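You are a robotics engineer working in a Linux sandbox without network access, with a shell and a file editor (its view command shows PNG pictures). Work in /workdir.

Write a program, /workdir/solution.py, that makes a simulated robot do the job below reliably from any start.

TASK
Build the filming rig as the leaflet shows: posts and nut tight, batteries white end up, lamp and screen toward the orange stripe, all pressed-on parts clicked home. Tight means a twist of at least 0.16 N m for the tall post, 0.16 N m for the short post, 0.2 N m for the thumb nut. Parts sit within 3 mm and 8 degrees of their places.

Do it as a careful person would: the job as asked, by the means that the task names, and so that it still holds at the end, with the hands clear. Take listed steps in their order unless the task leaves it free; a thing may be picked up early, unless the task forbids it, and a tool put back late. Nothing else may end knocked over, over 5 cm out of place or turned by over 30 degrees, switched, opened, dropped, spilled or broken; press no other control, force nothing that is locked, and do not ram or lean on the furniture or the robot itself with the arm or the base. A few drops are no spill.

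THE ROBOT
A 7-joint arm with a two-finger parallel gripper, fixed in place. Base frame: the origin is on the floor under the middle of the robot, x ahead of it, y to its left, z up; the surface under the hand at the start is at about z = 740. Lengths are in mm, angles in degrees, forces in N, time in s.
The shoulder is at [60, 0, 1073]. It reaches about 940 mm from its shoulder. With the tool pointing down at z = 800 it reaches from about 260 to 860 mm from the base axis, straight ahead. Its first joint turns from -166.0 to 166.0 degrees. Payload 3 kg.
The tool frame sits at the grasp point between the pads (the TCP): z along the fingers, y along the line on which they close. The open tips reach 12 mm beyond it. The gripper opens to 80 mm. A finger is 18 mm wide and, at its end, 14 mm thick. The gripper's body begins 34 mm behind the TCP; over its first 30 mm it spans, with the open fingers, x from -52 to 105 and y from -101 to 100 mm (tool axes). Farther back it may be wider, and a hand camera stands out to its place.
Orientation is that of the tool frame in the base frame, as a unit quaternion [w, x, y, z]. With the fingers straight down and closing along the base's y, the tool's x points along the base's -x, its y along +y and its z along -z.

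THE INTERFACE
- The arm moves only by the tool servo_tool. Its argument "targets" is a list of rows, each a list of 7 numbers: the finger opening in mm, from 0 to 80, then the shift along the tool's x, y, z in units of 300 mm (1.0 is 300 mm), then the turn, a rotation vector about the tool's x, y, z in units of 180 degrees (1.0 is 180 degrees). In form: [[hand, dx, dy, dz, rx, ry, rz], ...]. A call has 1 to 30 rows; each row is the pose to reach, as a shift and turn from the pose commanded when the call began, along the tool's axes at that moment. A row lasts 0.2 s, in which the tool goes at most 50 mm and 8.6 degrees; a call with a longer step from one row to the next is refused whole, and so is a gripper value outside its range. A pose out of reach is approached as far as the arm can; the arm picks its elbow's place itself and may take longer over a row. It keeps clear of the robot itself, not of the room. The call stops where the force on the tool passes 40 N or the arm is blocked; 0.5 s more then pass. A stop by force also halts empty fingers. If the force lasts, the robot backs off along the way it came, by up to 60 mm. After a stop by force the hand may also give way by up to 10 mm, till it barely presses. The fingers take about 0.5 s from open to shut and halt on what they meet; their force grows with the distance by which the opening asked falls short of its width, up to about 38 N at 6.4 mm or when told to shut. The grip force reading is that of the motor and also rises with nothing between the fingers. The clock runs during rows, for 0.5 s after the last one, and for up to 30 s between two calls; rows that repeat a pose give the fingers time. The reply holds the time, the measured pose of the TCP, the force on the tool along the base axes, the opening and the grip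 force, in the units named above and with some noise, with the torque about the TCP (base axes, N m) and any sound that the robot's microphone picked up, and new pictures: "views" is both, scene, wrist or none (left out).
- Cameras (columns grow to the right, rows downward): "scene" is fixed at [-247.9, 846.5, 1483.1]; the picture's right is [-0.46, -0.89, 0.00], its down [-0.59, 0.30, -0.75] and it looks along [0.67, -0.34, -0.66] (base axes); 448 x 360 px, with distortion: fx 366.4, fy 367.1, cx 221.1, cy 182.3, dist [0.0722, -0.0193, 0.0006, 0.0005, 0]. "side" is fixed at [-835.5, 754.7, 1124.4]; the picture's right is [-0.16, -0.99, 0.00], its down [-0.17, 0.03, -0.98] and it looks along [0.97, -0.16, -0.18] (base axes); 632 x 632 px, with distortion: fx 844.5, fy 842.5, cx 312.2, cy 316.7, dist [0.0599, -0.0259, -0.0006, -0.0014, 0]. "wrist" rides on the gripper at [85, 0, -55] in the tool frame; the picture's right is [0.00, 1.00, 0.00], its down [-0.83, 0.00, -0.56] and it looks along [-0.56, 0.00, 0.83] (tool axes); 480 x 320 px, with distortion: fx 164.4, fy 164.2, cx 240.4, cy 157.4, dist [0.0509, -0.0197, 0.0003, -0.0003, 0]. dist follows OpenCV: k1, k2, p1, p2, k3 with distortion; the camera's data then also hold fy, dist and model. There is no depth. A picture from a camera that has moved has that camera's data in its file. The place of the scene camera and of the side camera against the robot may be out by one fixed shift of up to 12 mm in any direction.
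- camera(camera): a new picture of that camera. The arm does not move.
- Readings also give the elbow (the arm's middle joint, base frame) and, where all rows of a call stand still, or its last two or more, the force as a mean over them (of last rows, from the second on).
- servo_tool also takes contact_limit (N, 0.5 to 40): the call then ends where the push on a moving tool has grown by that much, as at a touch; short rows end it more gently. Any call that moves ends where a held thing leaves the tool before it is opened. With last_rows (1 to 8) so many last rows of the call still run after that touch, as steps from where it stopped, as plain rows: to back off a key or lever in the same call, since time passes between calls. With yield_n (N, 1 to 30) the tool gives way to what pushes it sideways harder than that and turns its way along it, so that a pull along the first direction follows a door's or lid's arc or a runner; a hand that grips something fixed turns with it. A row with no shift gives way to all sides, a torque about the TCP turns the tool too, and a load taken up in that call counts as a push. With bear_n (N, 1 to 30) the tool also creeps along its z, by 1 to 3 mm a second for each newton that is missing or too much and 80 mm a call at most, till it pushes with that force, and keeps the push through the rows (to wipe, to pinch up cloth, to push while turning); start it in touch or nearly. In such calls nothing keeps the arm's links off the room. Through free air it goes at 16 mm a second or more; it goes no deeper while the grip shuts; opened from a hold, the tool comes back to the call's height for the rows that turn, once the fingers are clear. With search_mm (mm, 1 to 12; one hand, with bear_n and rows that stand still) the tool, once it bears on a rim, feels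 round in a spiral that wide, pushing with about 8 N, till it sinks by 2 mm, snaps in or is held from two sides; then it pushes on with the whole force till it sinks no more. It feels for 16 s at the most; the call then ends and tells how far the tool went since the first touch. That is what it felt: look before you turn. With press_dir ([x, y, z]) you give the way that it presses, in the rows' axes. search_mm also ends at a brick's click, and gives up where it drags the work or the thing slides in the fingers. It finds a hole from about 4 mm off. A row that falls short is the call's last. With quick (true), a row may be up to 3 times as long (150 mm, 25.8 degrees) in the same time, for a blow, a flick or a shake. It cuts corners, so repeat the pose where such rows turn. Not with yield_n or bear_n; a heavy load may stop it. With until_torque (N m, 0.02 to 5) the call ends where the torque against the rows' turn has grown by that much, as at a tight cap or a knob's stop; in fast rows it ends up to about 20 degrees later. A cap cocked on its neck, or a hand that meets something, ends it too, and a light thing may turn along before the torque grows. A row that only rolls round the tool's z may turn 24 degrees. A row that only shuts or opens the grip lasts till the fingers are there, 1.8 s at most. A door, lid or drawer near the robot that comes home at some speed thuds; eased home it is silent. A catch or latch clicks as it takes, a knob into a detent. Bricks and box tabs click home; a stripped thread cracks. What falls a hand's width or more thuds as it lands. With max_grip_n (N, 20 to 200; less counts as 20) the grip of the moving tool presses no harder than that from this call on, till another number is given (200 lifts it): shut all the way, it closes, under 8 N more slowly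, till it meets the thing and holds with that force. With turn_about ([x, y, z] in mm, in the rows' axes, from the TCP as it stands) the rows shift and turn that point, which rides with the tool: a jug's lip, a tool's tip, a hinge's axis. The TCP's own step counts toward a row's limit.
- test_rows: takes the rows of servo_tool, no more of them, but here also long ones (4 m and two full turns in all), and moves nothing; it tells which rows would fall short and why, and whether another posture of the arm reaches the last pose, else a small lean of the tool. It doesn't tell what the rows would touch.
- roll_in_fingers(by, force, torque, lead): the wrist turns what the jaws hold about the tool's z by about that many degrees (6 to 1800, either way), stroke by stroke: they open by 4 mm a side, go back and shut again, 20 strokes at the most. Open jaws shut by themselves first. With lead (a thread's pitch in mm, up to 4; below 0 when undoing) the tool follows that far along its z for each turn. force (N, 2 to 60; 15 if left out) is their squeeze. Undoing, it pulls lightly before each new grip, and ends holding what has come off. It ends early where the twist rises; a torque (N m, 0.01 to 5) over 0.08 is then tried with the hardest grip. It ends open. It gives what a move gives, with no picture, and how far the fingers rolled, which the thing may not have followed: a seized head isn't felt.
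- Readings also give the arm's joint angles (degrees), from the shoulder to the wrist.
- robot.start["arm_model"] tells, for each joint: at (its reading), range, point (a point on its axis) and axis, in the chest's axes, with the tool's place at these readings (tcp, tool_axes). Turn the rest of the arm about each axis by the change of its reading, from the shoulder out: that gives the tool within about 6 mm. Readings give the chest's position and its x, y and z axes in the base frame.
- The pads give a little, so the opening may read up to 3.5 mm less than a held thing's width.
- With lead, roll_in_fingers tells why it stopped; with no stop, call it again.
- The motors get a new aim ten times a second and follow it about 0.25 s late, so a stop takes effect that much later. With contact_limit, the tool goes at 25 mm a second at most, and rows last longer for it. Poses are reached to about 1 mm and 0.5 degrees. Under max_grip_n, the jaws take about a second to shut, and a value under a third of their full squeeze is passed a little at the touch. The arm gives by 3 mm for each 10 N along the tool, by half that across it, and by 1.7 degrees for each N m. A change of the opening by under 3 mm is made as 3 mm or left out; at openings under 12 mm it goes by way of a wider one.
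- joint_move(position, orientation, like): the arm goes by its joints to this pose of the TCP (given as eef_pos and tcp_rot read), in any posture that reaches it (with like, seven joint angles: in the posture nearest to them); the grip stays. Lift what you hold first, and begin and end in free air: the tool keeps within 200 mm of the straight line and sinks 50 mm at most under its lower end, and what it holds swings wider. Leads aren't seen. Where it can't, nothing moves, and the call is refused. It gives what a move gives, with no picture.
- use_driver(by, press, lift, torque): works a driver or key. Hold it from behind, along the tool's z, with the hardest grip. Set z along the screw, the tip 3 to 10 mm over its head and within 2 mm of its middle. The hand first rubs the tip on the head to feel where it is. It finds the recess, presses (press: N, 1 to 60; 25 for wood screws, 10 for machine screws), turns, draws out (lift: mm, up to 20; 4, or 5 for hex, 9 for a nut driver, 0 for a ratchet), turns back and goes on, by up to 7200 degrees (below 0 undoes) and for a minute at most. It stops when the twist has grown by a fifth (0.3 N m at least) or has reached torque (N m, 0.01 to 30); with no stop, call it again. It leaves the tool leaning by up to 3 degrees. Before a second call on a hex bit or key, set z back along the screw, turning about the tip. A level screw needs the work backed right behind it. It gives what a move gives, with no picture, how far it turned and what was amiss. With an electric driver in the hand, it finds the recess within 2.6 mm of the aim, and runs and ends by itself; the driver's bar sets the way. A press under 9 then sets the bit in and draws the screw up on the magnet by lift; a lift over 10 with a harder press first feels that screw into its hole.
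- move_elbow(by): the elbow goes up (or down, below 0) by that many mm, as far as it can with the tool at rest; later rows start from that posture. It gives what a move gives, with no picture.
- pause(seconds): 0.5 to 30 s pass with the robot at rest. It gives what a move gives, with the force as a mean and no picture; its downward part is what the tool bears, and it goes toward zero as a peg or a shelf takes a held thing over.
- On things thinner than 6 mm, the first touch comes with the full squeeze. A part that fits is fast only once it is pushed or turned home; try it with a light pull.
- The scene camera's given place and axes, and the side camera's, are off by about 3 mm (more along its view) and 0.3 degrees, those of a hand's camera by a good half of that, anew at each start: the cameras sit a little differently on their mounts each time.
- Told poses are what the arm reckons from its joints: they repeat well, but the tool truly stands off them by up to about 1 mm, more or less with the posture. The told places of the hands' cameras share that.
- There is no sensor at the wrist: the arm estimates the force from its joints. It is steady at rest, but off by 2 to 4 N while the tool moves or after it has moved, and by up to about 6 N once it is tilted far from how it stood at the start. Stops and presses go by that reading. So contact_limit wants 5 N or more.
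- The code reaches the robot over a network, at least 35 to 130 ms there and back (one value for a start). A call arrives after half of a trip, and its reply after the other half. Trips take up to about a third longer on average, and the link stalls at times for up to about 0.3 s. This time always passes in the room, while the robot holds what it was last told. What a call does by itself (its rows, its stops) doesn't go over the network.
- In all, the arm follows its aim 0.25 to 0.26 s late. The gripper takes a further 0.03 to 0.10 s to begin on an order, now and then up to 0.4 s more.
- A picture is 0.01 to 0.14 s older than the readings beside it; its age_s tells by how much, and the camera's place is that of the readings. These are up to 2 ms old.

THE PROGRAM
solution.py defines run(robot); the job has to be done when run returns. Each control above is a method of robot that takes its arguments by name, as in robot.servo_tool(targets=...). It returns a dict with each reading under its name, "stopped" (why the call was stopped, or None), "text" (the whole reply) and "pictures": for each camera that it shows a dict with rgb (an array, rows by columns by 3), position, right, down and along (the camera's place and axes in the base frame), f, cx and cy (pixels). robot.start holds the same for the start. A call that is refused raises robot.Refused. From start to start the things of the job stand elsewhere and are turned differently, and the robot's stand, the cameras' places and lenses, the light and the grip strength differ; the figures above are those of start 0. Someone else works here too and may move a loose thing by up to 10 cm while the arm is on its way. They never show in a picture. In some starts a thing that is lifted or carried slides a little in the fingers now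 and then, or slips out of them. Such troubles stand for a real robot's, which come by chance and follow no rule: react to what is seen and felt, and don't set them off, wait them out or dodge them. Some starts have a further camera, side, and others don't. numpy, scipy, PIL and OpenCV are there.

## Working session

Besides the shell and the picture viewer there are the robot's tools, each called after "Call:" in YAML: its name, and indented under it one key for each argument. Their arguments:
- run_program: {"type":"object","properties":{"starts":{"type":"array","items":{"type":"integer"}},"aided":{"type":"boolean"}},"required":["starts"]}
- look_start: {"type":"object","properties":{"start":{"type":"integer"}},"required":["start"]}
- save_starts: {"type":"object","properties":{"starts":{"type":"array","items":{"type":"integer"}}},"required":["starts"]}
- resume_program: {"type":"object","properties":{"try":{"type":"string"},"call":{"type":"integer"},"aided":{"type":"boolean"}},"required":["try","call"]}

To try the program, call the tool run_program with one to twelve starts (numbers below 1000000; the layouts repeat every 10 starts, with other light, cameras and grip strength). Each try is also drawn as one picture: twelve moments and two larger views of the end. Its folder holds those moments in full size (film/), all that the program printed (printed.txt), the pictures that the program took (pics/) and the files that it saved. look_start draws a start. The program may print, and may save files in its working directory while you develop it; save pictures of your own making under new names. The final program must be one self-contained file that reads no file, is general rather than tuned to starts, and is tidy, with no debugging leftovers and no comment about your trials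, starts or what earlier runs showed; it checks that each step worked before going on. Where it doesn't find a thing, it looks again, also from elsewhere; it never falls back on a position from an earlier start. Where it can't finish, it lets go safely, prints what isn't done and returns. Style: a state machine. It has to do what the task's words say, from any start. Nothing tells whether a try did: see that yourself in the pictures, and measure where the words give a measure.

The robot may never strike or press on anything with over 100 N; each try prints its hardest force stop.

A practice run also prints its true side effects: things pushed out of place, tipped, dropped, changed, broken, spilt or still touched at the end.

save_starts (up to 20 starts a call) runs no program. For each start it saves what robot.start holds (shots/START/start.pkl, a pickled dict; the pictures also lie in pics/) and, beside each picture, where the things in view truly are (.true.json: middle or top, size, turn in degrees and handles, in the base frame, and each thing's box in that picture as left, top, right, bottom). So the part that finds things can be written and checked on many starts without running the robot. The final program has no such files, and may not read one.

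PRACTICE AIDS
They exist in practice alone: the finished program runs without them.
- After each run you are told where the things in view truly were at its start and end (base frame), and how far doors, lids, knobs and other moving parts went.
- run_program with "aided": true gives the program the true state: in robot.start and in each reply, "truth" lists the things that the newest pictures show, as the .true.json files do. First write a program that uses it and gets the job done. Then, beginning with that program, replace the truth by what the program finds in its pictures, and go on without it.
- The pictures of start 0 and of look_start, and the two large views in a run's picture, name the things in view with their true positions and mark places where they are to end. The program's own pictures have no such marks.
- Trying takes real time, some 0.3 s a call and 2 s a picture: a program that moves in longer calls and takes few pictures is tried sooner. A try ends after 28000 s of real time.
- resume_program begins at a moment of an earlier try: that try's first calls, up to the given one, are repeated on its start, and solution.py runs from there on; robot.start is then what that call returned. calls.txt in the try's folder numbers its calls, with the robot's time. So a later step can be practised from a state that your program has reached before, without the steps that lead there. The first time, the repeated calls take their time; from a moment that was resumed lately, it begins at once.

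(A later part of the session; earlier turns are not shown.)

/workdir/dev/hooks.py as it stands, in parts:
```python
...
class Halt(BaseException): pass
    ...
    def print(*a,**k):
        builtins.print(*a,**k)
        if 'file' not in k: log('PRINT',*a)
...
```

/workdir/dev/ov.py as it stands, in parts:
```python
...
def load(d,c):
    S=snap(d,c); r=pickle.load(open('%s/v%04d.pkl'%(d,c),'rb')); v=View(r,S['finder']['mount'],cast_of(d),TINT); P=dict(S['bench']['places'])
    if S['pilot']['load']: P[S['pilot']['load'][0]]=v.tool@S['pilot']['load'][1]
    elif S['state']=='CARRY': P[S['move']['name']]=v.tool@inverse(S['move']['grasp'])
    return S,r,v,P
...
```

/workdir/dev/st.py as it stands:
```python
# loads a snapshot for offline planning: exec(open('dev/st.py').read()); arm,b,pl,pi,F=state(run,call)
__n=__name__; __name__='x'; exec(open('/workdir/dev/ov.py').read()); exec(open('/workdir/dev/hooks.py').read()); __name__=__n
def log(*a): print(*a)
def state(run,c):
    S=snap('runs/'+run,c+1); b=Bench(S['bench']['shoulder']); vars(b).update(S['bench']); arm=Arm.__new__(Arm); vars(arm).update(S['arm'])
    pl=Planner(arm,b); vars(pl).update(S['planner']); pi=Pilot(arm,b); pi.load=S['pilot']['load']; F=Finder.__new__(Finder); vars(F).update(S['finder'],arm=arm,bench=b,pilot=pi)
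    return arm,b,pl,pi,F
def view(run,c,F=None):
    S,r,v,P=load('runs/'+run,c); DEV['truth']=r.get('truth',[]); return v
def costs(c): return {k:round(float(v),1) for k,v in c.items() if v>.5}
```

```bash
cd /workdir; export OMP_NUM_THREADS=1 OPENBLAS_NUM_THREADS=1; ls runs | sed 's/_.*//' | sort | uniq -c | tail -22 | tr '\n' ' '; cat > /tmp/a.py <<'E'
import pickle,glob,sys,numpy as np
for run in sys.argv[1:]:
    print(run); last=None
    for v in sorted(glob.glob(f'runs/{run}/v*.pkl')):
        r=pickle.load(open(v,'rb')); q=np.array(r['joint angles']); p=np.array(r['eef_pos'])-(60,0,0); b=np.degrees(np.arctan2(p[1],p[0]))
        e=np.array(r['elbow'])-(60,0,0); side=-np.sin(np.radians(b))*e[0]+np.cos(np.radians(b))*e[1]
        if last is None or abs(q[2]-last)>12: print('  ',v[-8:-4],q.round(),'r %.0f z %.0f bearing %.0f elbow side %.0f z %.0f'%(np.hypot(*p[:2]),p[2],b,side,e[2])); last=q[2]
E
python3 /tmp/a.py 058_start7017 058_start7019 058_start7015
```

```text
      1 036       1 037       8 038       9 039       9 040       9 042       8 043       9 044       9 045       8 046       9 047       9 048       9 049       9 050       8 051       1 052       1 053       1 054       1 055       1 056       8 057       9 058 058_start7017
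   0001 [-24. -32.  -1. 156.  -1.  55. -24.] r 355 z 1027 bearing -25 elbow side -3 z 1385
   0006 [-10. -27.  14. 144.   7.  62.  -6.] r 400 z 1080 bearing 5 elbow side 38 z 1391
   0014 [  7.   8.  28. 122.  -5.  51.   4.] r 561 z 991 bearing 35 elbow side -20 z 1375
   0018 [ -8.   8.  13. 122.  -2.  51.   1.] r 560 z 990 bearing 5 elbow side -8 z 1376
   0022 [-22.   7.  -3. 122.   0.  51.  -0.] r 559 z 990 bearing -25 elbow side 2 z 1376
   0024 [-26.  43.  14.  68. -10.  71. -75.] r 750 z 989 bearing -16 elbow side -25 z 1249
   0030 [27. 42.  2. 68. -2. 69. 81.] r 750 z 990 bearing 29 elbow side -4 z 1253
   0038 [ 38.  14. -18. 135. -37.  11.  62.] r 571 z 905 bearing 21 elbow side 18 z 1360
   0040 [ 13.  20.  10. 114.  -4.  46. -29.] r 605 z 930 bearing 22 elbow side -15 z 1343
   0044 [ -10.   19.   26.  114.  -10.   49. -158.] r 600 z 950 bearing 14 elbow side -39 z 1348
   0046 [ 32.  38.   2. 103.  -2.  39.   5.] r 653 z 822 bearing 34 elbow side -4 z 1274
   0086 [ 13.  40.  16.  93. -14.  49. -36.] r 691 z 864 bearing 26 elbow side -41 z 1263
   0090 [  3.   9.   0. 157.   1.  29.   2.] r 336 z 798 bearing 3 elbow side -1 z 1373
   0164 [  2.  29.  14. 108. -10.  44. -37.] r 634 z 883 bearing 16 elbow side -32 z 1310
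   0174 [ -17.   37.   32.  115.  -31.   37. -115.] r 598 z 811 bearing 15 elbow side -92 z 1283
   0265 [  2.  26.  13. 116.  -9.  39.   6.] r 603 z 866 bearing 15 elbow side -29 z 1320
   0278 [  2.  36.  28.  96. -21.  52. -53.] r 676 z 902 bearing 25 elbow side -65 z 1284
   0299 [-15.  20.   2. 139.  -2.  21.   4.] r 489 z 808 bearing -13 elbow side -4 z 1343
   0326 [-12.  29.  17. 110. -12.  43. -36.] r 627 z 877 bearing 3 elbow side -38 z 1311
   0328 [-18.  38.   1. 101.  -1.  41.  -2.] r 662 z 830 bearing -17 elbow side -4 z 1272
   0337 [ 11.  31.  18.  93. -11.  57.   3.] r 684 z 955 bearing 26 elbow side -36 z 1302
   0350 [-21.  44.   2.  90.  -1.  46.  -5.] r 702 z 828 bearing -19 elbow side -4 z 1242
   0368 [-14.  30.  16. 103. -11.  49. -40.] r 655 z 904 bearing 0 elbow side -35 z 1305
   0370 [  3.  30.   1. 103.  -0.  48.  47.] r 655 z 904 bearing 4 elbow side -2 z 1308
   0373 [ -24.   40.   30.   91.  -23.   55. -124.] r 696 z 904 bearing 1 elbow side -69 z 1268
   0387 [-59.  23.  43. 122. -23.  43. -32.] r 570 z 904 bearing -17 elbow side -78 z 1340
   0389 [ -68.   37.   55.  111.  -39.   52. -112.] r 612 z 904 bearing -17 elbow side -133 z 1296
   0397 [-13.  22.  36. 118. -18.  45.  60.] r 586 z 915 bearing 22 elbow side -65 z 1340
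   0399 [-13.  59.  14.  44. -12.  78.  93.] r 792 z 963 bearing -7 elbow side -14 z 1169
   0401 [-32.  43.  29.  77. -21.  66.  11.] r 732 z 962 bearing -11 elbow side -56 z 1256
   0407 [-69. -30.  49. 159.  32.  45. -23.] r 363 z 948 bearing -24 elbow side 121 z 1374
   0409 [ -53.  -13.   27.  152.    9.   40. -144.] r 413 z 948 bearing -26 elbow side 34 z 1397
   0412 [-75. -33.  59. 157.  39.  48.  20.] r 372 z 948 bearing -20 elbow side 152 z 1361
   0414 [-146.  -29.  132.  140.   49.   29.    9.] r 462 z 802 bearing -21 elbow side 131 z 1322
   0435 [-113.  -41.   94.  140.   56.   53. -176.] r 463 z 904 bearing -21 elbow side 209 z 1307
   0451 [-139.  -60.  111.  126.   74.   80. -181.] r 465 z 790 bearing -22 elbow side 223 z 1204
058_start7019
   0001 [ 70. -15.   0. 142.   0.  53.  70.] r 444 z 1027 bearing 71 elbow side 1 z 1400
   0004 [ 52. -28. -20. 144. -10.  63.   9.] r 400 z 1080 bearing 30 elbow side -56 z 1388
   0008 [ 75. -26.  -4. 144.  -2.  62.   2.] r 400 z 1080 bearing 70 elbow side -12 z 1393
   0010 [ 56.  -5. -18. 123.  -2.  62.   1.] r 520 z 1080 bearing 38 elbow side -9 z 1395
   0012 [ 66.  -5.  -4. 123.  -0.  62.   0.] r 520 z 1080 bearing 62 elbow side -3 z 1395
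   0020 [ 53.   8. -18. 121.   3.  51.  -2.] r 561 z 990 bearing 35 elbow side 13 z 1375
   0028 [ 57.  42.  -4.  68.   3.  70. -81.] r 750 z 990 bearing 54 elbow side 6 z 1252
   0032 [ 84.  44. -23.  68.  17.  71.  72.] r 750 z 990 bearing 69 elbow side 40 z 1247
   0042 [ 64.  47.  -6.  68.   5.  65. -36.] r 758 z 930 bearing 61 elbow side 10 z 1226
   0044 [ 48.  42.   7.  80.   6.  60. -99.] r 727 z 920 bearing 55 elbow side -24 z 1255
   0060 [ 58.  45.  -9.  78.   8.  57. -50.] r 735 z 896 bearing 51 elbow side 20 z 1240
   0108 [ 56.  65.  16.  47. -15.  69. -39.] r 796 z 864 bearing 64 elbow side -19 z 1133
   0112 [ 30.  30.   2. 122.  -2.  28.   4.] r 572 z 799 bearing 32 elbow side -5 z 1305
   0177 [ 42.  54.  19.  66. -17.  62. -36.] r 764 z 882 bearing 54 elbow side -37 z 1196
   0185 [  27.   58.   36.   78.  -37.   56. -129.] r 730 z 811 bearing 53 elbow side -89 z 1182
   0280 [ 41.  48.  16.  80. -15.  55. -37.] r 732 z 865 bearing 53 elbow side -38 z 1228
   0284 [ 81.  63. -12.  70. -26.  16.  53.] r 842 z 822 bearing 73 elbow side 27 z 1145
   0293 [ 64.  66.  13.  47. -12.  68.   4.] r 796 z 854 bearing 70 elbow side -16 z 1130
   0353 [36. 54. -3. 71.  3. 55. 46.] r 755 z 830 bearing 33 elbow side 7 z 1190
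   0367 [ 22.  50.  12.  76. -11.  55. -39.] r 742 z 850 bearing 31 elbow side -28 z 1212
   0389 [ 54.  60.  25.  48. -22.  76. -76.] r 790 z 941 bearing 66 elbow side -29 z 1168
   0391 [31. 44. -1. 90.  1. 46. 24.] r 698 z 830 bearing 31 elbow side 2 z 1245
   0410 [ 24.  34.  12.  93.  -8.  54. -42.] r 690 z 927 bearing 34 elbow side -25 z 1291
   0412 [  15.   44.   27.   78.  -21.   62. -126.] r 731 z 927 bearing 34 elbow side -56 z 1247
   0422 [ 23.  24.   9. 134. -10.  23.  51.] r 512 z 800 bearing 34 elbow side -24 z 1330
   0426 [  8.  26.  26. 133. -28.  26. -24.] r 512 z 801 bearing 37 elbow side -70 z 1323
   0428 [ -11.   29.   42.  137.  -44.   28. -102.] r 480 z 801 bearing 37 elbow side -116 z 1321
   0438 [ 17.  55.  17.  83. -10. 104.   8.] r 491 z 792 bearing 31 elbow side -48 z 1189
   0453 [ -18.   23.   45.  142.  -39.   27. -106.] r 464 z 818 bearing 33 elbow side -102 z 1340
   0455 [  8.  17.  21. 142. -15.  23.  12.] r 474 z 824 bearing 31 elbow side -38 z 1353
   0464 [ 45.  57.  33.  54. -28.  76. -24.] r 781 z 957 bearing 62 elbow side -45 z 1188
   0479 [ 19.  55.  19.  65. -18.  62.   8.] r 767 z 872 bearing 31 elbow side -36 z 1189
   0502 [ 45.  56.  35.  58. -30.  73. -33.] r 775 z 942 bearing 64 elbow side -54 z 1192
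   0525 [  30.   52.   53.   88.  -45.   64. -113.] r 700 z 903 bearing 70 elbow side -128 z 1228
   0529 [ 44.  48.  37. 100. -39.  46. -20.] r 656 z 803 bearing 77 elbow side -112 z 1234
   0533 [ 55.  42.  21. 102. -22.  40.  57.] r 656 z 804 bearing 74 elbow side -62 z 1255
   0559 [ 48.  60.  35.  50. -30.  78. -74.] r 786 z 955 bearing 64 elbow side -42 z 1174
   0563 [ 23.  62.  19.  50. -18.  70.   6.] r 793 z 889 bearing 32 elbow side -26 z 1152
   0565 [ 17.  65.  32.  58. -32.  65. -93.] r 778 z 840 bearing 35 elbow side -53 z 1145
   0590 [ 13.  45.  16.  84. -14.  54.  13.] r 720 z 867 bearing 26 elbow side -39 z 1239
   0609 [  9.  42.  29.  84. -22.  60. -34.] r 716 z 927 bearing 31 elbow side -63 z 1259
   0619 [22. 46.  9. 78. -8. 57. 48.] r 737 z 885 bearing 29 elbow side -21 z 1234
   0623 [ 19.  14.  25. 129. -10.  38.   7.] r 542 z 903 bearing 44 elbow side -32 z 1360
   0627 [   2.   27.   42.  117.  -25.   46. -120.] r 592 z 904 bearing 42 elbow side -86 z 1327
   0629 [  1.  69.  29.  55.   5.  42. -66.] r 849 z 861 bearing 21 elbow side -69 z 1121
   0631 [25. 63.  2. 52. -2. 47.  1.] r 849 z 888 bearing 26 elbow side -3 z 1145
   0633 [ 48.  68. -25.  55. -10.  42.  68.] r 849 z 861 bearing 31 elbow side 62 z 1125
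   0637 [ 31.  12.  -9. 131.   3.  37.  -2.] r 529 z 903 bearing 23 elbow side 9 z 1366
   0641 [  14.   18.    7.  121.   -4.   41. -134.] r 578 z 903 bearing 21 elbow side -11 z 1347
   0647 [ 56.  44. -10.  65.   7.  72.  43.] r 755 z 997 bearing 50 elbow side 17 z 1246
   0655 [   7.   59.   19.   54.  -17.   70. -174.] r 785 z 903 bearing 16 elbow side -27 z 1170
   0659 [42. 66. -7. 47.  8. 50. -3.] r 856 z 888 bearing 39 elbow side 9 z 1127
   0661 [ 64.  51. -23.  59.   3.  62.  56.] r 805 z 994 bearing 48 elbow side 51 z 1212
   0663 [ 74. -14. -38. 161. -16.  32. 101.] r 372 z 903 bearing 40 elbow side -49 z 1395
   0666 [ 95. -29. -72. 158. -45.  41. -58.] r 371 z 903 bearing 31 elbow side -154 z 1361
   0670 [ 114.  -43.  -85.  151.  -59.   53. -138.] r 402 z 904 bearing 35 elbow side -223 z 1308
   0672 [  88.   38.  -32.   96.   24.   53. -151.] r 676 z 903 bearing 60 elbow side 74 z 1281
   0674 [104.  38. -49. 106.  36.  53. -69.] r 635 z 903 bearing 60 elbow side 117 z 1289
   0678 [116.  47. -61. 105.  48.  59.  18.] r 635 z 903 bearing 64 elbow side 160 z 1260
   0682 [ 59.  42. -47. 107.  77.  20. -53.] r 708 z 928 bearing 13 elbow side 141 z 1271
   0684 [ 74.  33. -76. 122.  39.  56. -27.] r 557 z 962 bearing 3 elbow side 151 z 1328
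   0688 [ 94.  -4. -28. 152.  -4.  32.  50.] r 424 z 904 bearing 66 elbow side -11 z 1393
   0696 [  64.   -5.  -64.  150.   -8.   32. -132.] r 432 z 904 bearing 2 elbow side -25 z 1391
   0701 [ 40. -12. -38. 159. -14.  32.  10.] r 382 z 903 bearing 5 elbow side -43 z 1396
   0705 [ 73.  46.  -4.  74. -16.  51.  63.] r 783 z 934 bearing 68 elbow side 20 z 1235
   0707 [ 34.  49.  27.  74.  -7.  50. -52.] r 784 z 933 bearing 55 elbow side -69 z 1225
   0719 [ 41.  10.  43. 122.  -9.  51.   6.] r 560 z 990 bearing 83 elbow side -34 z 1374
   0723 [ 25.   8.  28. 122.  -5.  51.   4.] r 560 z 991 bearing 53 elbow side -20 z 1375
   0727 [  9.   8.  14. 122.  -2.  51.   1.] r 560 z 991 bearing 23 elbow side -9 z 1376
   0733 [ 34.  46.  29.  67. -21.  72. -70.] r 751 z 991 bearing 53 elbow side -49 z 1242
   0737 [63. 42.  7. 68. -5. 70. 82.] r 751 z 991 bearing 68 elbow side -13 z 1251
   0743 [ 34.  48.  24.  78. -21.  59. -36.] r 736 z 894 bearing 52 elbow side -53 z 1231
   0747 [19. 34. 10. 91. -7. 55.  4.] r 694 z 926 bearing 28 elbow side -22 z 1287
   0749 [   5.   48.   31.   73.  -26.   65. -125.] r 744 z 927 bearing 26 elbow side -63 z 1229
   0752 [28. 36.  2. 88. -1. 56. 48.] r 704 z 927 bearing 30 elbow side -5 z 1281
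   0758 [ 20.  59.  16.  62. -16.  61. -38.] r 774 z 846 bearing 29 elbow side -30 z 1168
   0760 [   9.   58.   31.   69.  -31.   61. -121.] r 755 z 845 bearing 29 elbow side -66 z 1179
   0763 [26. 61.  3. 60. -3. 59. 34.] r 776 z 818 bearing 28 elbow side -6 z 1153
   0785 [ 10.  24.  19. 131. -17.  28. -32.] r 529 z 822 bearing 32 elbow side -45 z 1332
   0787 [  -8.   26.   36.  134.  -32.   29. -112.] r 511 z 821 bearing 32 elbow side -87 z 1329
   0797 [ 27.  58.   5.  76.  -2. 114.   2.] r 488 z 809 bearing 31 elbow side -12 z 1173
   0813 [   4.   11.   26.  143.  -10.   28. -127.] r 472 z 860 bearing 32 elbow side -28 z 1369
   0815 [ 21.  10.   9. 142.  -4.  28.   3.] r 478 z 861 bearing 31 elbow side -11 z 1369
   0856 [  10.   46.   30.   77.  -24.   63. -125.] r 736 z 927 bearing 31 elbow side -62 z 1239
   0860 [ 22.  47.  12.  84. -11.  51. -38.] r 720 z 840 bearing 31 elbow side -30 z 1229
   0864 [32. 46. -5. 84.  5. 50. 41.] r 720 z 841 bearing 28 elbow side 12 z 1232
   0870 [ 32.  12.  10. 131.  -4.  38. -44.] r 530 z 903 bearing 42 elbow side -11 z 1366
   0876 [ 35.  57. -14.  65.  16.  42.  -8.] r 827 z 887 bearing 25 elbow side 28 z 1179
   0878 [ 51.  59. -30.  58.  12.  57.  50.] r 817 z 932 bearing 32 elbow side 62 z 1176
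   0886 [  35.   16.  -15.  126.    6.   39. -141.] r 558 z 903 bearing 20 elbow side 21 z 1355
   0892 [ 73.  48. -32.  77.  26.  62.  34.] r 735 z 915 bearing 51 elbow side 68 z 1234
   0900 [  16.   50.   -0.   67.    0.   63. -180.] r 764 z 903 bearing 16 elbow side -0 z 1211
   0904 [ 52.  60. -22.  60.  24.  46. -10.] r 835 z 888 bearing 39 elbow side 40 z 1163
   0906 [ 66.  63. -36.  52.  20.  60.  48.] r 825 z 933 bearing 45 elbow side 64 z 1158
   0911 [ 92. -63. -69. 157. -60.  72. -51.] r 352 z 963 bearing 25 elbow side -276 z 1244
   0913 [108. -64. -83. 154. -72.  70. -90.] r 372 z 903 bearing 32 elbow side -291 z 1221
   0917 [  92.   35.  -35.  101.   25.   51. -152.] r 658 z 903 bearing 62 elbow side 80 z 1292
   0919 [108.  36. -51. 110.  36.  51. -70.] r 617 z 903 bearing 61 elbow side 122 z 1299
   0923 [122.  46. -64. 109.  50.  59.  17.] r 617 z 904 bearing 65 elbow side 170 z 1265
   0927 [100.  54. -52.  83.  45.  64. -22.] r 715 z 901 bearing 63 elbow side 121 z 1218
   0929 [ 91.  41. -39.  99.  55.  47. -85.] r 695 z 888 bearing 59 elbow side 89 z 1268
   0931 [ 66.  44. -55. 110.  86.  24. -58.] r 690 z 928 bearing 13 elbow side 165 z 1267
   0933 [ 53.  70. -68.  50.  49.  74.  42.] r 816 z 993 bearing 22 elbow side 93 z 1150
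   0939 [ 86.  -8. -22. 156.  -6.  31.   5.] r 399 z 903 bearing 65 elbow side -16 z 1396
   0948 [  43.   -5.  -41.  152.   -5.   32. -176.] r 421 z 903 bearing 3 elbow side -18 z 1393
   0951 [ 21. -12. -16. 161.  -7.  31.  53.] r 373 z 903 bearing 6 elbow side -18 z 1399
   0955 [ 54. -26.  -2. 144.  -1.  62.   1.] r 400 z 1081 bearing 52 elbow side -5 z 1393
   0963 [ 72.   8.  11. 122.  -2.  51.   1.] r 560 z 990 bearing 82 elbow side -7 z 1376
   0967 [ 54.   7.  -2. 122.   0.  51.   0.] r 560 z 991 bearing 52 elbow side 1 z 1376
   0971 [ 36.   7. -14. 122.   2.  51.  -2.] r 560 z 991 bearing 22 elbow side 10 z 1376
   0975 [ 38.  42.  -1.  68.   1.  70. -80.] r 750 z 992 bearing 37 elbow side 2 z 1252
   0981 [ 78.  43. -16.  68.  12.  71.  74.] r 750 z 992 bearing 67 elbow side 28 z 1250
   0987 [ 51.  45.   1.  78.  -1.  57. -46.] r 737 z 894 bearing 52 elbow side -2 z 1240
   0991 [ 42.  33. -16.  94.  11.  54.  -6.] r 684 z 927 bearing 28 elbow side 33 z 1293
   0993 [  21.   42.    8.   78.   -6.   60. -133.] r 735 z 927 bearing 27 elbow side -16 z 1252
   0996 [ 49.  36. -23.  91.  16.  56.  37.] r 694 z 927 bearing 30 elbow side 50 z 1283
   1002 [ 34.  46.  -4.  84.   3.  50. -45.] r 719 z 841 bearing 31 elbow side 10 z 1232
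   1004 [  20.   42.   13.   94.  -12.   46. -127.] r 689 z 841 bearing 31 elbow side -33 z 1256
   1007 [ 46.  48. -20.  88.  20.  48.  31.] r 704 z 819 bearing 29 elbow side 54 z 1228
   1029 [ 32.  24.  -5. 130.   5.  27. -47.] r 536 z 816 bearing 26 elbow side 12 z 1329
   1031 [ 47.  26. -22. 129.  21.  29.  29.] r 536 z 817 bearing 23 elbow side 56 z 1324
   1034 [  14.   20.   11.  136.   -9.   24. -127.] r 505 z 817 bearing 26 elbow side -23 z 1341
   1047 [ 61. -43. -38. 155. -28.  64. -80.] r 348 z 1042 bearing 21 elbow side -147 z 1348
   1049 [  83.  -28.  -53.  154.  -30.   48. -119.] r 388 z 963 bearing 33 elbow side -123 z 1375
   1051 [  98.  -25.  -66.  159.  -38.   38. -153.] r 369 z 904 bearing 39 elbow side -125 z 1374
   1053 [ 161.  -59. -126.   75.  -48.   69. -115.] r 736 z 903 bearing 16 elbow side -114 z 1195
   1061 [ 64. -22. -61. 160. -34.  36. 114.] r 368 z 904 bearing 10 elbow side -108 z 1381
   1064 [ 81. -58. -84. 151. -69.  65. -91.] r 391 z 903 bearing 2 elbow side -275 z 1246
   1068 [154. -60. -99. 119. -67.  69. -96.] r 563 z 904 bearing 45 elbow side -239 z 1220
   1076 [ 128.  -30. -122.  123.  -35.   46.   71.] r 560 z 903 bearing 5 elbow side -124 z 1327
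   1082 [ 162.  -61. -108.   91.  -60.   74.  -16.] r 682 z 927 bearing 33 elbow side -176 z 1203
   1086 [164. -80. -92.  84. -80.  89.  -9.] r 701 z 927 bearing 35 elbow side -190 z 1125
   1220 [ 125.  -82. -113.  140.  -98.   39.  -10.] r 468 z 794 bearing 41 elbow side -324 z 1085
   1237 [164. -86. -94. 103. -85.  76. -10.] r 652 z 872 bearing 48 elbow side -250 z 1087
   1250 [ 126.  -82. -114.  140.  -99.   39.   -8.] r 472 z 790 bearing 42 elbow side -324 z 1082
058_start7015
   0001 [ 13. -23.   1. 157.   0.  46.  13.] r 375 z 981 bearing 14 elbow side 2 z 1396
   0008 [ 42. -28.  21. 144.  11.  63.  -9.] r 400 z 1080 bearing 65 elbow side 60 z 1388
   0022 [ 12.   7.   3. 122.  -0.  51.   0.] r 560 z 990 bearing 15 elbow side -2 z 1376
   0026 [ 26.  43.  18.  68. -13.  70. -74.] r 750 z 990 bearing 38 elbow side -31 z 1249
   0032 [66. 42.  2. 68. -2. 69. 80.] r 750 z 990 bearing 68 elbow side -5 z 1253
   0042 [ 47.  41.  17.  81. -13.  60. -26.] r 726 z 930 bearing 60 elbow side -36 z 1259
   0044 [ 28.  39.  30.  91. -10.  56. -90.] r 691 z 920 bearing 54 elbow side -77 z 1275
   0048 [ 56.  62.   9.  63. -10.  47.  -2.] r 795 z 801 bearing 62 elbow side -19 z 1146
   0153 [ 86.  66.  -5.  55. -27.  42.  67.] r 844 z 840 bearing 80 elbow side 23 z 1128
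   0170 [ 41.  51.  15.  72. -14.  60.   6.] r 753 z 880 bearing 51 elbow side -30 z 1212
   0183 [  23.   56.   37.   84.  -38.   53. -117.] r 711 z 810 bearing 52 elbow side -99 z 1197
   0269 [44. 44. 10. 86. -9. 51.  5.] r 715 z 863 bearing 52 elbow side -24 z 1246
   0289 [ 57.  63.  24.  59. -24.  62. -65.] r 777 z 829 bearing 71 elbow side -43 z 1148
   0318 [ 31.  23.   8. 134.  -7.  23.   0.] r 511 z 806 bearing 40 elbow side -18 z 1333
   0382 [ 52.  62.  27.  46. -24.  77. -76.] r 793 z 940 bearing 64 elbow side -28 z 1159
   0384 [26. 44.  1. 91. -1. 46. 20.] r 698 z 828 bearing 27 elbow side -4 z 1245
   0407 [ 19.  42.  15.  88. -13.  52. -38.] r 707 z 875 bearing 31 elbow side -37 z 1255
   0409 [   7.   46.   30.   92.  -29.   50. -117.] r 689 z 842 bearing 32 elbow side -81 z 1242
   0412 [31. 44.  0. 89.  0. 46. 43.] r 704 z 828 bearing 31 elbow side -0 z 1240
   0434 [ 18.  20.  15. 138. -13.  24. -34.] r 496 z 817 bearing 35 elbow side -32 z 1343
   0436 [  -2.   19.   33.  143.  -27.   23. -114.] r 464 z 817 bearing 35 elbow side -66 z 1348
   0438 [ 24.  17.   9. 141.  -6.  23.   8.] r 481 z 822 bearing 33 elbow side -16 z 1352
   0456 [ 52.  61.  21.  45. -19.  77. -38.] r 795 z 939 bearing 61 elbow side -22 z 1158
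   0460 [24. 53.  7. 67. -6. 60.  3.] r 764 z 869 bearing 28 elbow side -14 z 1197
   0489 [ 50.  55.  24.  57. -20.  72. -36.] r 777 z 940 bearing 63 elbow side -36 z 1194
   0512 [  38.   44.   45.   94.  -35.   57. -117.] r 680 z 902 bearing 75 elbow side -109 z 1260
   0516 [ 57.  47.  24.  94. -25.  44. -29.] r 680 z 802 bearing 78 elbow side -71 z 1233
   0520 [69. 44.  8. 95. -8. 41. 49.] r 679 z 802 bearing 75 elbow side -21 z 1244
   0523 [  41.   53.   41.   97.  -45.   48. -124.] r 663 z 790 bearing 77 elbow side -127 z 1212
   0533 [ 54.  56.  13.  53. -12.  72.  26.] r 786 z 934 bearing 61 elbow side -19 z 1181
   0551 [ 50.  58.  27.  49. -23.  77. -76.] r 788 z 954 bearing 62 elbow side -31 z 1176
   0555 [26. 60.  6. 52. -5. 68.  2.] r 790 z 887 bearing 29 elbow side -9 z 1161
   0557 [  19.   61.   22.   61.  -22.   62. -101.] r 773 z 838 bearing 32 elbow side -42 z 1159
   0582 [19. 45.  5. 82. -4. 53.  2.] r 725 z 866 bearing 23 elbow side -11 z 1239
   0603 [   4.   48.   27.   73.  -22.   64. -126.] r 745 z 926 bearing 23 elbow side -55 z 1230
   0607 [ 16.  47.  11.  79. -10.  55. -40.] r 734 z 868 bearing 24 elbow side -26 z 1229
   0611 [26. 46. -5. 79.  5. 54. 42.] r 734 z 868 bearing 22 elbow side 12 z 1231
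   0622 [ 37.  52.  10.  57. -14.  86. -22.] r 727 z 936 bearing 41 elbow side -5 z 1201
   0654 [   8.   38.   28.   89.  -20.   58. -125.] r 697 z 926 bearing 31 elbow side -61 z 1275
   0658 [ 23.  42.  10.  94.  -9.  45. -39.] r 689 z 839 bearing 32 elbow side -25 z 1256
   0662 [36. 42. -9. 93.  8. 46. 39.] r 689 z 839 bearing 29 elbow side 23 z 1255
   0682 [ 15.  22.   8. 134.  -8.  25. -38.] r 516 z 814 bearing 25 elbow side -19 z 1336
   0684 [ 30.  22.  -8. 134.   8.  25.  38.] r 516 z 815 bearing 21 elbow side 18 z 1336
   0687 [  -3.   20.   25.  139.  -21.   24. -118.] r 485 z 815 bearing 25 elbow side -53 z 1343
   0689 [ 22.  22.   1. 136.  -0.  22.  -7.] r 500 z 803 bearing 23 elbow side -3 z 1336
   0715 [ 32.  42.  14.  73. -10.  66. -39.] r 742 z 964 bearing 42 elbow side -25 z 1253
   0734 [  20.   31.   33.  108.  -22.   48. -123.] r 632 z 903 bearing 51 elbow side -73 z 1310
   0736 [ 39.  19.  14. 120.  -7.  41.   4.] r 582 z 902 bearing 53 elbow side -23 z 1344
   0746 [  15.   41.   39.  114.  -40.   40. -107.] r 598 z 804 bearing 54 elbow side -120 z 1268
   0774 [ 38.  55.  23.  62. -21.  66. -35.] r 772 z 898 bearing 52 elbow side -42 z 1190
   0790 [26. 63.  6. 63. -7. 36.  3.] r 826 z 819 bearing 29 elbow side -13 z 1146
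```

```bash
cd /workdir; export OMP_NUM_THREADS=1 OPENBLAS_NUM_THREADS=1; cat dev/crop.py | head -30; ls runs/058_start7019/v10[0-4]*; cat > /tmp/a.py <<'E'
import pickle,numpy as np,cv2
ims=[]
for c in (1007,1016,1029,1042):
    try: r=pickle.load(open(f'runs/058_start7019/v{c:04d}.pkl','rb'))
    except Exception as e: print(e); continue
    print(c,r['width'],r['eef_pos'],[ (t['centre'],t['tilt']) for t in r['truth'] if t['name']=='windscreen'])
    ims.append(r['pictures']['wrist']['rgb'])
cv2.imwrite('pics/a.png',np.vstack([np.hstack(ims[:2]),np.hstack(ims[2:4])])[:,:,::-1])
E
python3 /tmp/a.py
```

```text
# raw crops round the truth of a part: python3 dev/crop.py name run:call[,call] ...
exec(open('/workdir/dev/st.py').read())
n=sys.argv[1]; rows=[]
for a in sys.argv[2:]:
    run,cs=a.split(':'); ims=[]
    for c in [k for k in (int(f[-8:-4]) for f in sorted(glob.glob('runs/'+run+'/v*.pkl'))) if k<=int(cs)][-4:]:
        S,r,v,P=load('runs/'+run,c); t=[t for t in r['truth'] if NAMES.get(t['name'],t['name'])==n.replace('left ','').replace('right ','')]
        m=np.array(t[0]['centre']) if t else apply(P[n],SHAPES[n].middle); s=float(os.environ.get("S",2.5)); w=int(os.environ.get('W',75))
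        u=v.project(m[None])[0][0]; x,y=int(np.clip(u[0]-w,0,480-2*w)*s),int(np.clip(u[1]-w,0,320-2*w)*s)
        ims.append(cv2.resize(np.asarray(r["pictures"]["wrist"]["rgb"])[...,::-1].astype("uint8"),None,fx=s,fy=s,interpolation=cv2.INTER_CUBIC)[y:y+int(2*w*s),x:x+int(2*w*s)])
    rows.append(np.hstack(ims))
cv2.imwrite('pics/a.png',np.vstack(rows))
runs/058_start7019/v1000.pkl
runs/058_start7019/v1002.pkl
runs/058_start7019/v1004.pkl
runs/058_start7019/v1007.pkl
runs/058_start7019/v1016.pkl
runs/058_start7019/v1027.pkl
runs/058_start7019/v1029.pkl
runs/058_start7019/v1031.pkl
runs/058_start7019/v1034.pkl
runs/058_start7019/v1036.pkl
runs/058_start7019/v1038.pkl
runs/058_start7019/v1040.pkl
runs/058_start7019/v1042.pkl
runs/058_start7019/v1044.pkl
runs/058_start7019/v1047.pkl
runs/058_start7019/v1049.pkl
1007 50.9 [672.7, 345.8, 819.3] [([674.0, 346.0, 786.0], 0)]
1016 23.8 [532.2, 215.0, 781.5] [([533.0, 216.0, 781.0], 0)]
1029 79.8 [541.0, 235.8, 816.0] [([563.0, 234.0, 817.0], 5)]
1042 79.8 [506.4, 225.3, 902.6] [([504.0, 203.0, 903.0], 3)]
```

View /workdir/pics/a.png

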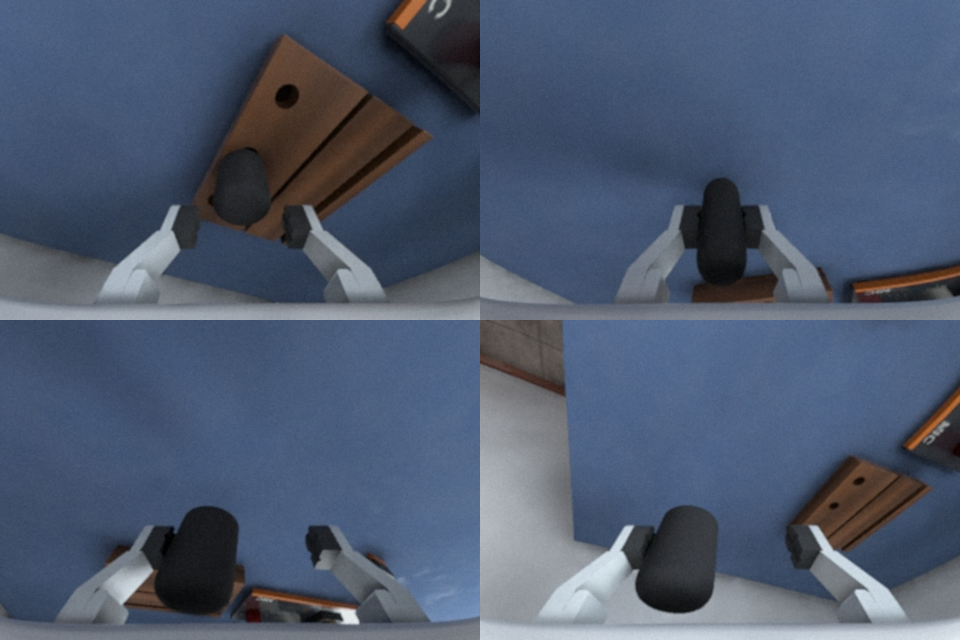

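```bash
cd /workdir; export OMP_NUM_THREADS=1 OPENBLAS_NUM_THREADS=1; grep -n -A14 "MOUNT phone" runs/058_start7014/log.txt | cut -c1-200 | head -22; sed -n 153,192p runs/058_start7013/log.txt | cut -c1-190; S=2 W=110 python3 dev/crop.py phone 058_start7014:620 ; cp pics/a.png pics/b.png
```

```text
184:#590 MOVE MOUNT phone (-37, 0, 59) lean 0 {'lamp': 3}
185-#594 refit block s0.59 n1092 c0.85 d(-0.5 -0.1 0.0|-0.0 0.0 -0.2) ERR(-0.4 1.0 0.8 y-0.2)
186-#594 refit phone s0.52 n649 c0.76 d(0.5 0.3 -0.0|0.1 -0.1 0.0) ERR(-0.6 0.2 1.1 y-0.2)
187-#596 refit block s0.73 n368 c0.96 d(0.2 -0.5 0.0|-0.0 0.0 0.2) ERR(-0.2 0.5 0.8 y-0.0)
188-#596 refit phone s0.87 n74 c1.00 d(0.4 -0.4 0.0|-0.1 0.1 -0.2) ERR(-0.0 -0.5 1.1 y-0.2)
189-#602 gripped 8.1 [ 0.1  0.8 -0.2] [0. 2. 1.]
190-#604 PRINT phone, carry: the arm was stopped on its way: stopped in row 6: the held thing left the tool; the commanded pose is now the measured one
191-#604 == RECOVER phone real 1322s sim 1612
192-#607 == PLAN phone real 1323s sim 1616
193-#615 lie phone 2819 (709 419 r135) 0.12 => 0.12 up(-0.35 -0.04 0.93) at(689 454 821)  ERR(-7.9 20.1 1.2 y-8.8 t38/21)
194-#623 refit clamp s0.81 n440 c0.64 d(-0.1 -0.2 0.0|-0.0 -0.0 -0.1) ERR(-0.2 0.5 1.0 y-0.0)
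195-#623 lie phone 2821 (499 419 r135)  => 0.04 up(-0.00 -0.00 1.00) at(544 500 787)  ERR(-153.2 65.7 -32.7 y9.3 t38/0)
196-#627 lie phone 1949 (919 419 r135)  => 0.01 up(0.00 0.00 -1.00) at(942 287 776)  ERR(244.8 -146.6 -43.9 y53.0 t38/180)
197-#635 refit windscreen s0.45 n403 c0.91 d(-0.4 0.1 -0.0|-0.0 -0.0 -0.0) ERR(-0.5 0.5 0.6)
198-#635 lie phone 2821 (604 236 r135)  => 0.01 up(-0.29 0.17 0.94) at(664 357 818)  ERR(-32.5 -76.6 -1.8 y18.4 t38/19)
#486 DROP cover row 7 foot 195 w 0.0
#486 PRINT cover, carry: dropped on purpose
#486 == RECOVER cover real 1067s sim 1362
#489 == PLAN cover real 1068s sim 1366
#495 refit clamp s0.76 n225 c0.78 d(0.6 0.0 0.0|-0.0 -0.0 -0.2) ERR(0.6 -0.7 -0.1 y0.5)
#495 lie cover 2821 (392 677 r135) 0.13 0.11 0.20 0.22 0.23 0.25 0.13 0.27 0.16 0.16 0.17 0.17 0.16 0.24 0.27 0.22 0.20 0.21 0.19 0.19 0.19 0.25 0.15 0.22 => 0.27 up(-0.10 0.17 -0.98) at(389
#501 lie cover 267 (388 654 r41) 0.21 0.19 0.13 0.12 0.12 => 0.21 up(-0.00 -0.00 -1.00) at(388 653 760)  ERR(162.0 115.6 11.5 y72.0 t180/180)
#501 MOVE TURN cover (0, -6, 5) lean 150 {'grip': 2, 'turns': 45, 'tilt': 3, 'plate': 3, 'lean': 14}
#503 refit cover s0.41 n239 c0.59 d(1.5 -2.1 0.0|0.0 -0.0 -5.5) ERR(163.6 113.5 11.5 y72.0 t180/180)
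#509 gripped 0.0 [0.  0.5 0. ] [2. 1. 1.]
#509 PRINT cover, grip: the fingers did not get the cover
#509 == RECOVER cover real 1366s sim 1448
#515 refit plate s0.68 n1968 c0.82 d(0.1 0.3 0.0|-0.0 -0.0 0.2) ERR(-0.3 -0.6 0.8 y0.2)
#521 lie cover 267 (389 650 r41) 0.20 0.12 0.20 => 0.20 up(-0.00 0.00 -1.00) at(388 652 760)  ERR(162.3 115.0 11.5 y72.0 t180/180)
#521 == PLAN cover real 1450s sim 1471
#527 refit clamp s0.76 n337 c0.88 d(-0.5 0.1 0.0|-0.0 -0.0 0.3) ERR(0.1 -0.6 -0.1 y0.8)
#527 lie cover 2821 (389 650 r135) 0.16 0.10 0.24 0.25 0.17 0.14 0.22 0.16 0.15 0.10 0.11 0.11 0.13 0.12 0.11 => 0.25 up(0.00 0.00 -1.00) at(388 652 760)  ERR(162.5 115.3 11.5 y-18.0 t180/18
#533 lie cover 267 (388 652 r41) 0.17 0.14 0.13 => 0.17 up(0.00 -0.00 -1.00) at(388 652 760)  ERR(162.0 114.7 11.5 y-18.0 t180/180)
#539 lie cover 1927 (599 650 r135) 0.15 0.10 => 0.15 up(-0.02 0.64 0.76) at(685 632 752)  ERR(459.3 94.7 3.2 y26.2 t180/40)
#548 lie cover 2821 (179 650 r135) 0.26 0.26 0.11 0.11 0.36 0.27 0.10 0.16 0.69 0.68 0.21 0.15 0.35 0.24 0.13 0.15 0.11 => 0.69 up(-0.00 -0.00 -1.00) at(226 537 749)  ERR(-0.2 0.1 0.3 y72.0 
#556 lie cover 267 (225 537 r41) 0.28 0.28 0.11 0.15 0.14 0.69 0.69 0.25 0.22 0.15 0.16 => 0.69 up(-0.00 -0.00 -1.00) at(226 537 749)  ERR(-0.0 0.4 0.3 y72.0 t180/180)
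#556 MOVE TURN cover (0, 0, 5) lean 150 {'grip': 3, 'turns': 45, 'strain': 2, 'lean': 15}
#558 refit cover s0.90 n144 c0.96 d(0.1 -0.2 -0.0|0.0 0.0 -0.3) ERR(0.1 0.2 0.3 y8.6 t180/180)
#561 gripped 23.2 [0.7 0.6 0.4] [ 0.  2. -0.]
#564 held cover s0.63 n84 c0.94 d(0.0 -0.0 1.5|-0.0 -0.1 -0.0) s0 0.49 c0 0.87 w23.2 ERR(0.4 1.2 0.3 y-89.1 t90/90) ERR(0.4 -0.1 -0.5 y-89.1 t90/90)
#582 lie cover 267 (207 477 r41) 0.49 0.13 0.20 0.20 0.46 0.18 0.25 0.21 => 0.49 up(-1.00 -0.00 -0.00) at(208 478 770)  ERR(-0.4 -0.3 -0.5 y-1.4 t90/90)
#582 == PLAN cover real 2063s sim 1706
#582 MOVE TURN cover (0, 0, 13) lean 45 {'tilt': 5, 'lean': 12}
#584 bare cover 1.00 ERR(-0.4 -0.3 -0.5 y-1.4 t90/90)
#584 refit cover s0.54 n69 c0.56 d(0.1 -0.3 0.0|0.0 0.0 1.2) ERR(-0.5 -0.6 -0.5 y-0.2 t90/90)
#588 refit cover s0.58 n486 c0.95 d(0.3 0.8 -0.0|-0.0 0.0 0.3) ERR(-0.2 0.2 -0.5 y0.1 t90/90)
#588 == PLAN cover real 2078s sim 1736
#588 MOVE TURN cover (0, 0, 13) lean 38 {'tilt': 3, 'lean': 14}
#590 refit cover s0.54 n100 c0.30 d(0.0 -0.5 0.0|-0.0 0.0 0.1) ERR(-0.2 -0.4 -0.5 y0.2 t90/90)
#596 gripped 23.5 [ 0.1 -0.2  0.2] [ 2. -1.  1.]
#599 held cover s0.47 n84 c0.30 d(9.1 -0.3 15.6|-0.0 -0.9 -0.0) s0 0.80 c0 0.00 w23.5 ERR(-0.4 0.6 0.6 y0.1 t172/8) ERR(-0.1 0.4 -17.5 y0.1 t172/7)
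#617 lie cover 267 (143 472 r41) 0.27 0.28 0.16 0.19 0.66 0.65 0.23 0.18 0.17 0.19 => 0.66 up(-0.00 -0.00 -1.00) at(144 471 749)  ERR(0.8 -0.5 0.3 y-90.0 t180/180)
#617 == PLAN cover real 2139s sim 1787
#617 MOVE TURN cover (0, 0, 5) lean 150 {'grip': 3, 'turns': 45, 'strain': 2, 'lean': 15}
#619 refit cover s0.79 n145 c0.90 d(0.0 -1.1 0.0|0.0 0.0 0.1) ERR(0.8 -1.5 0.3 y-3.4 t180/180)
```

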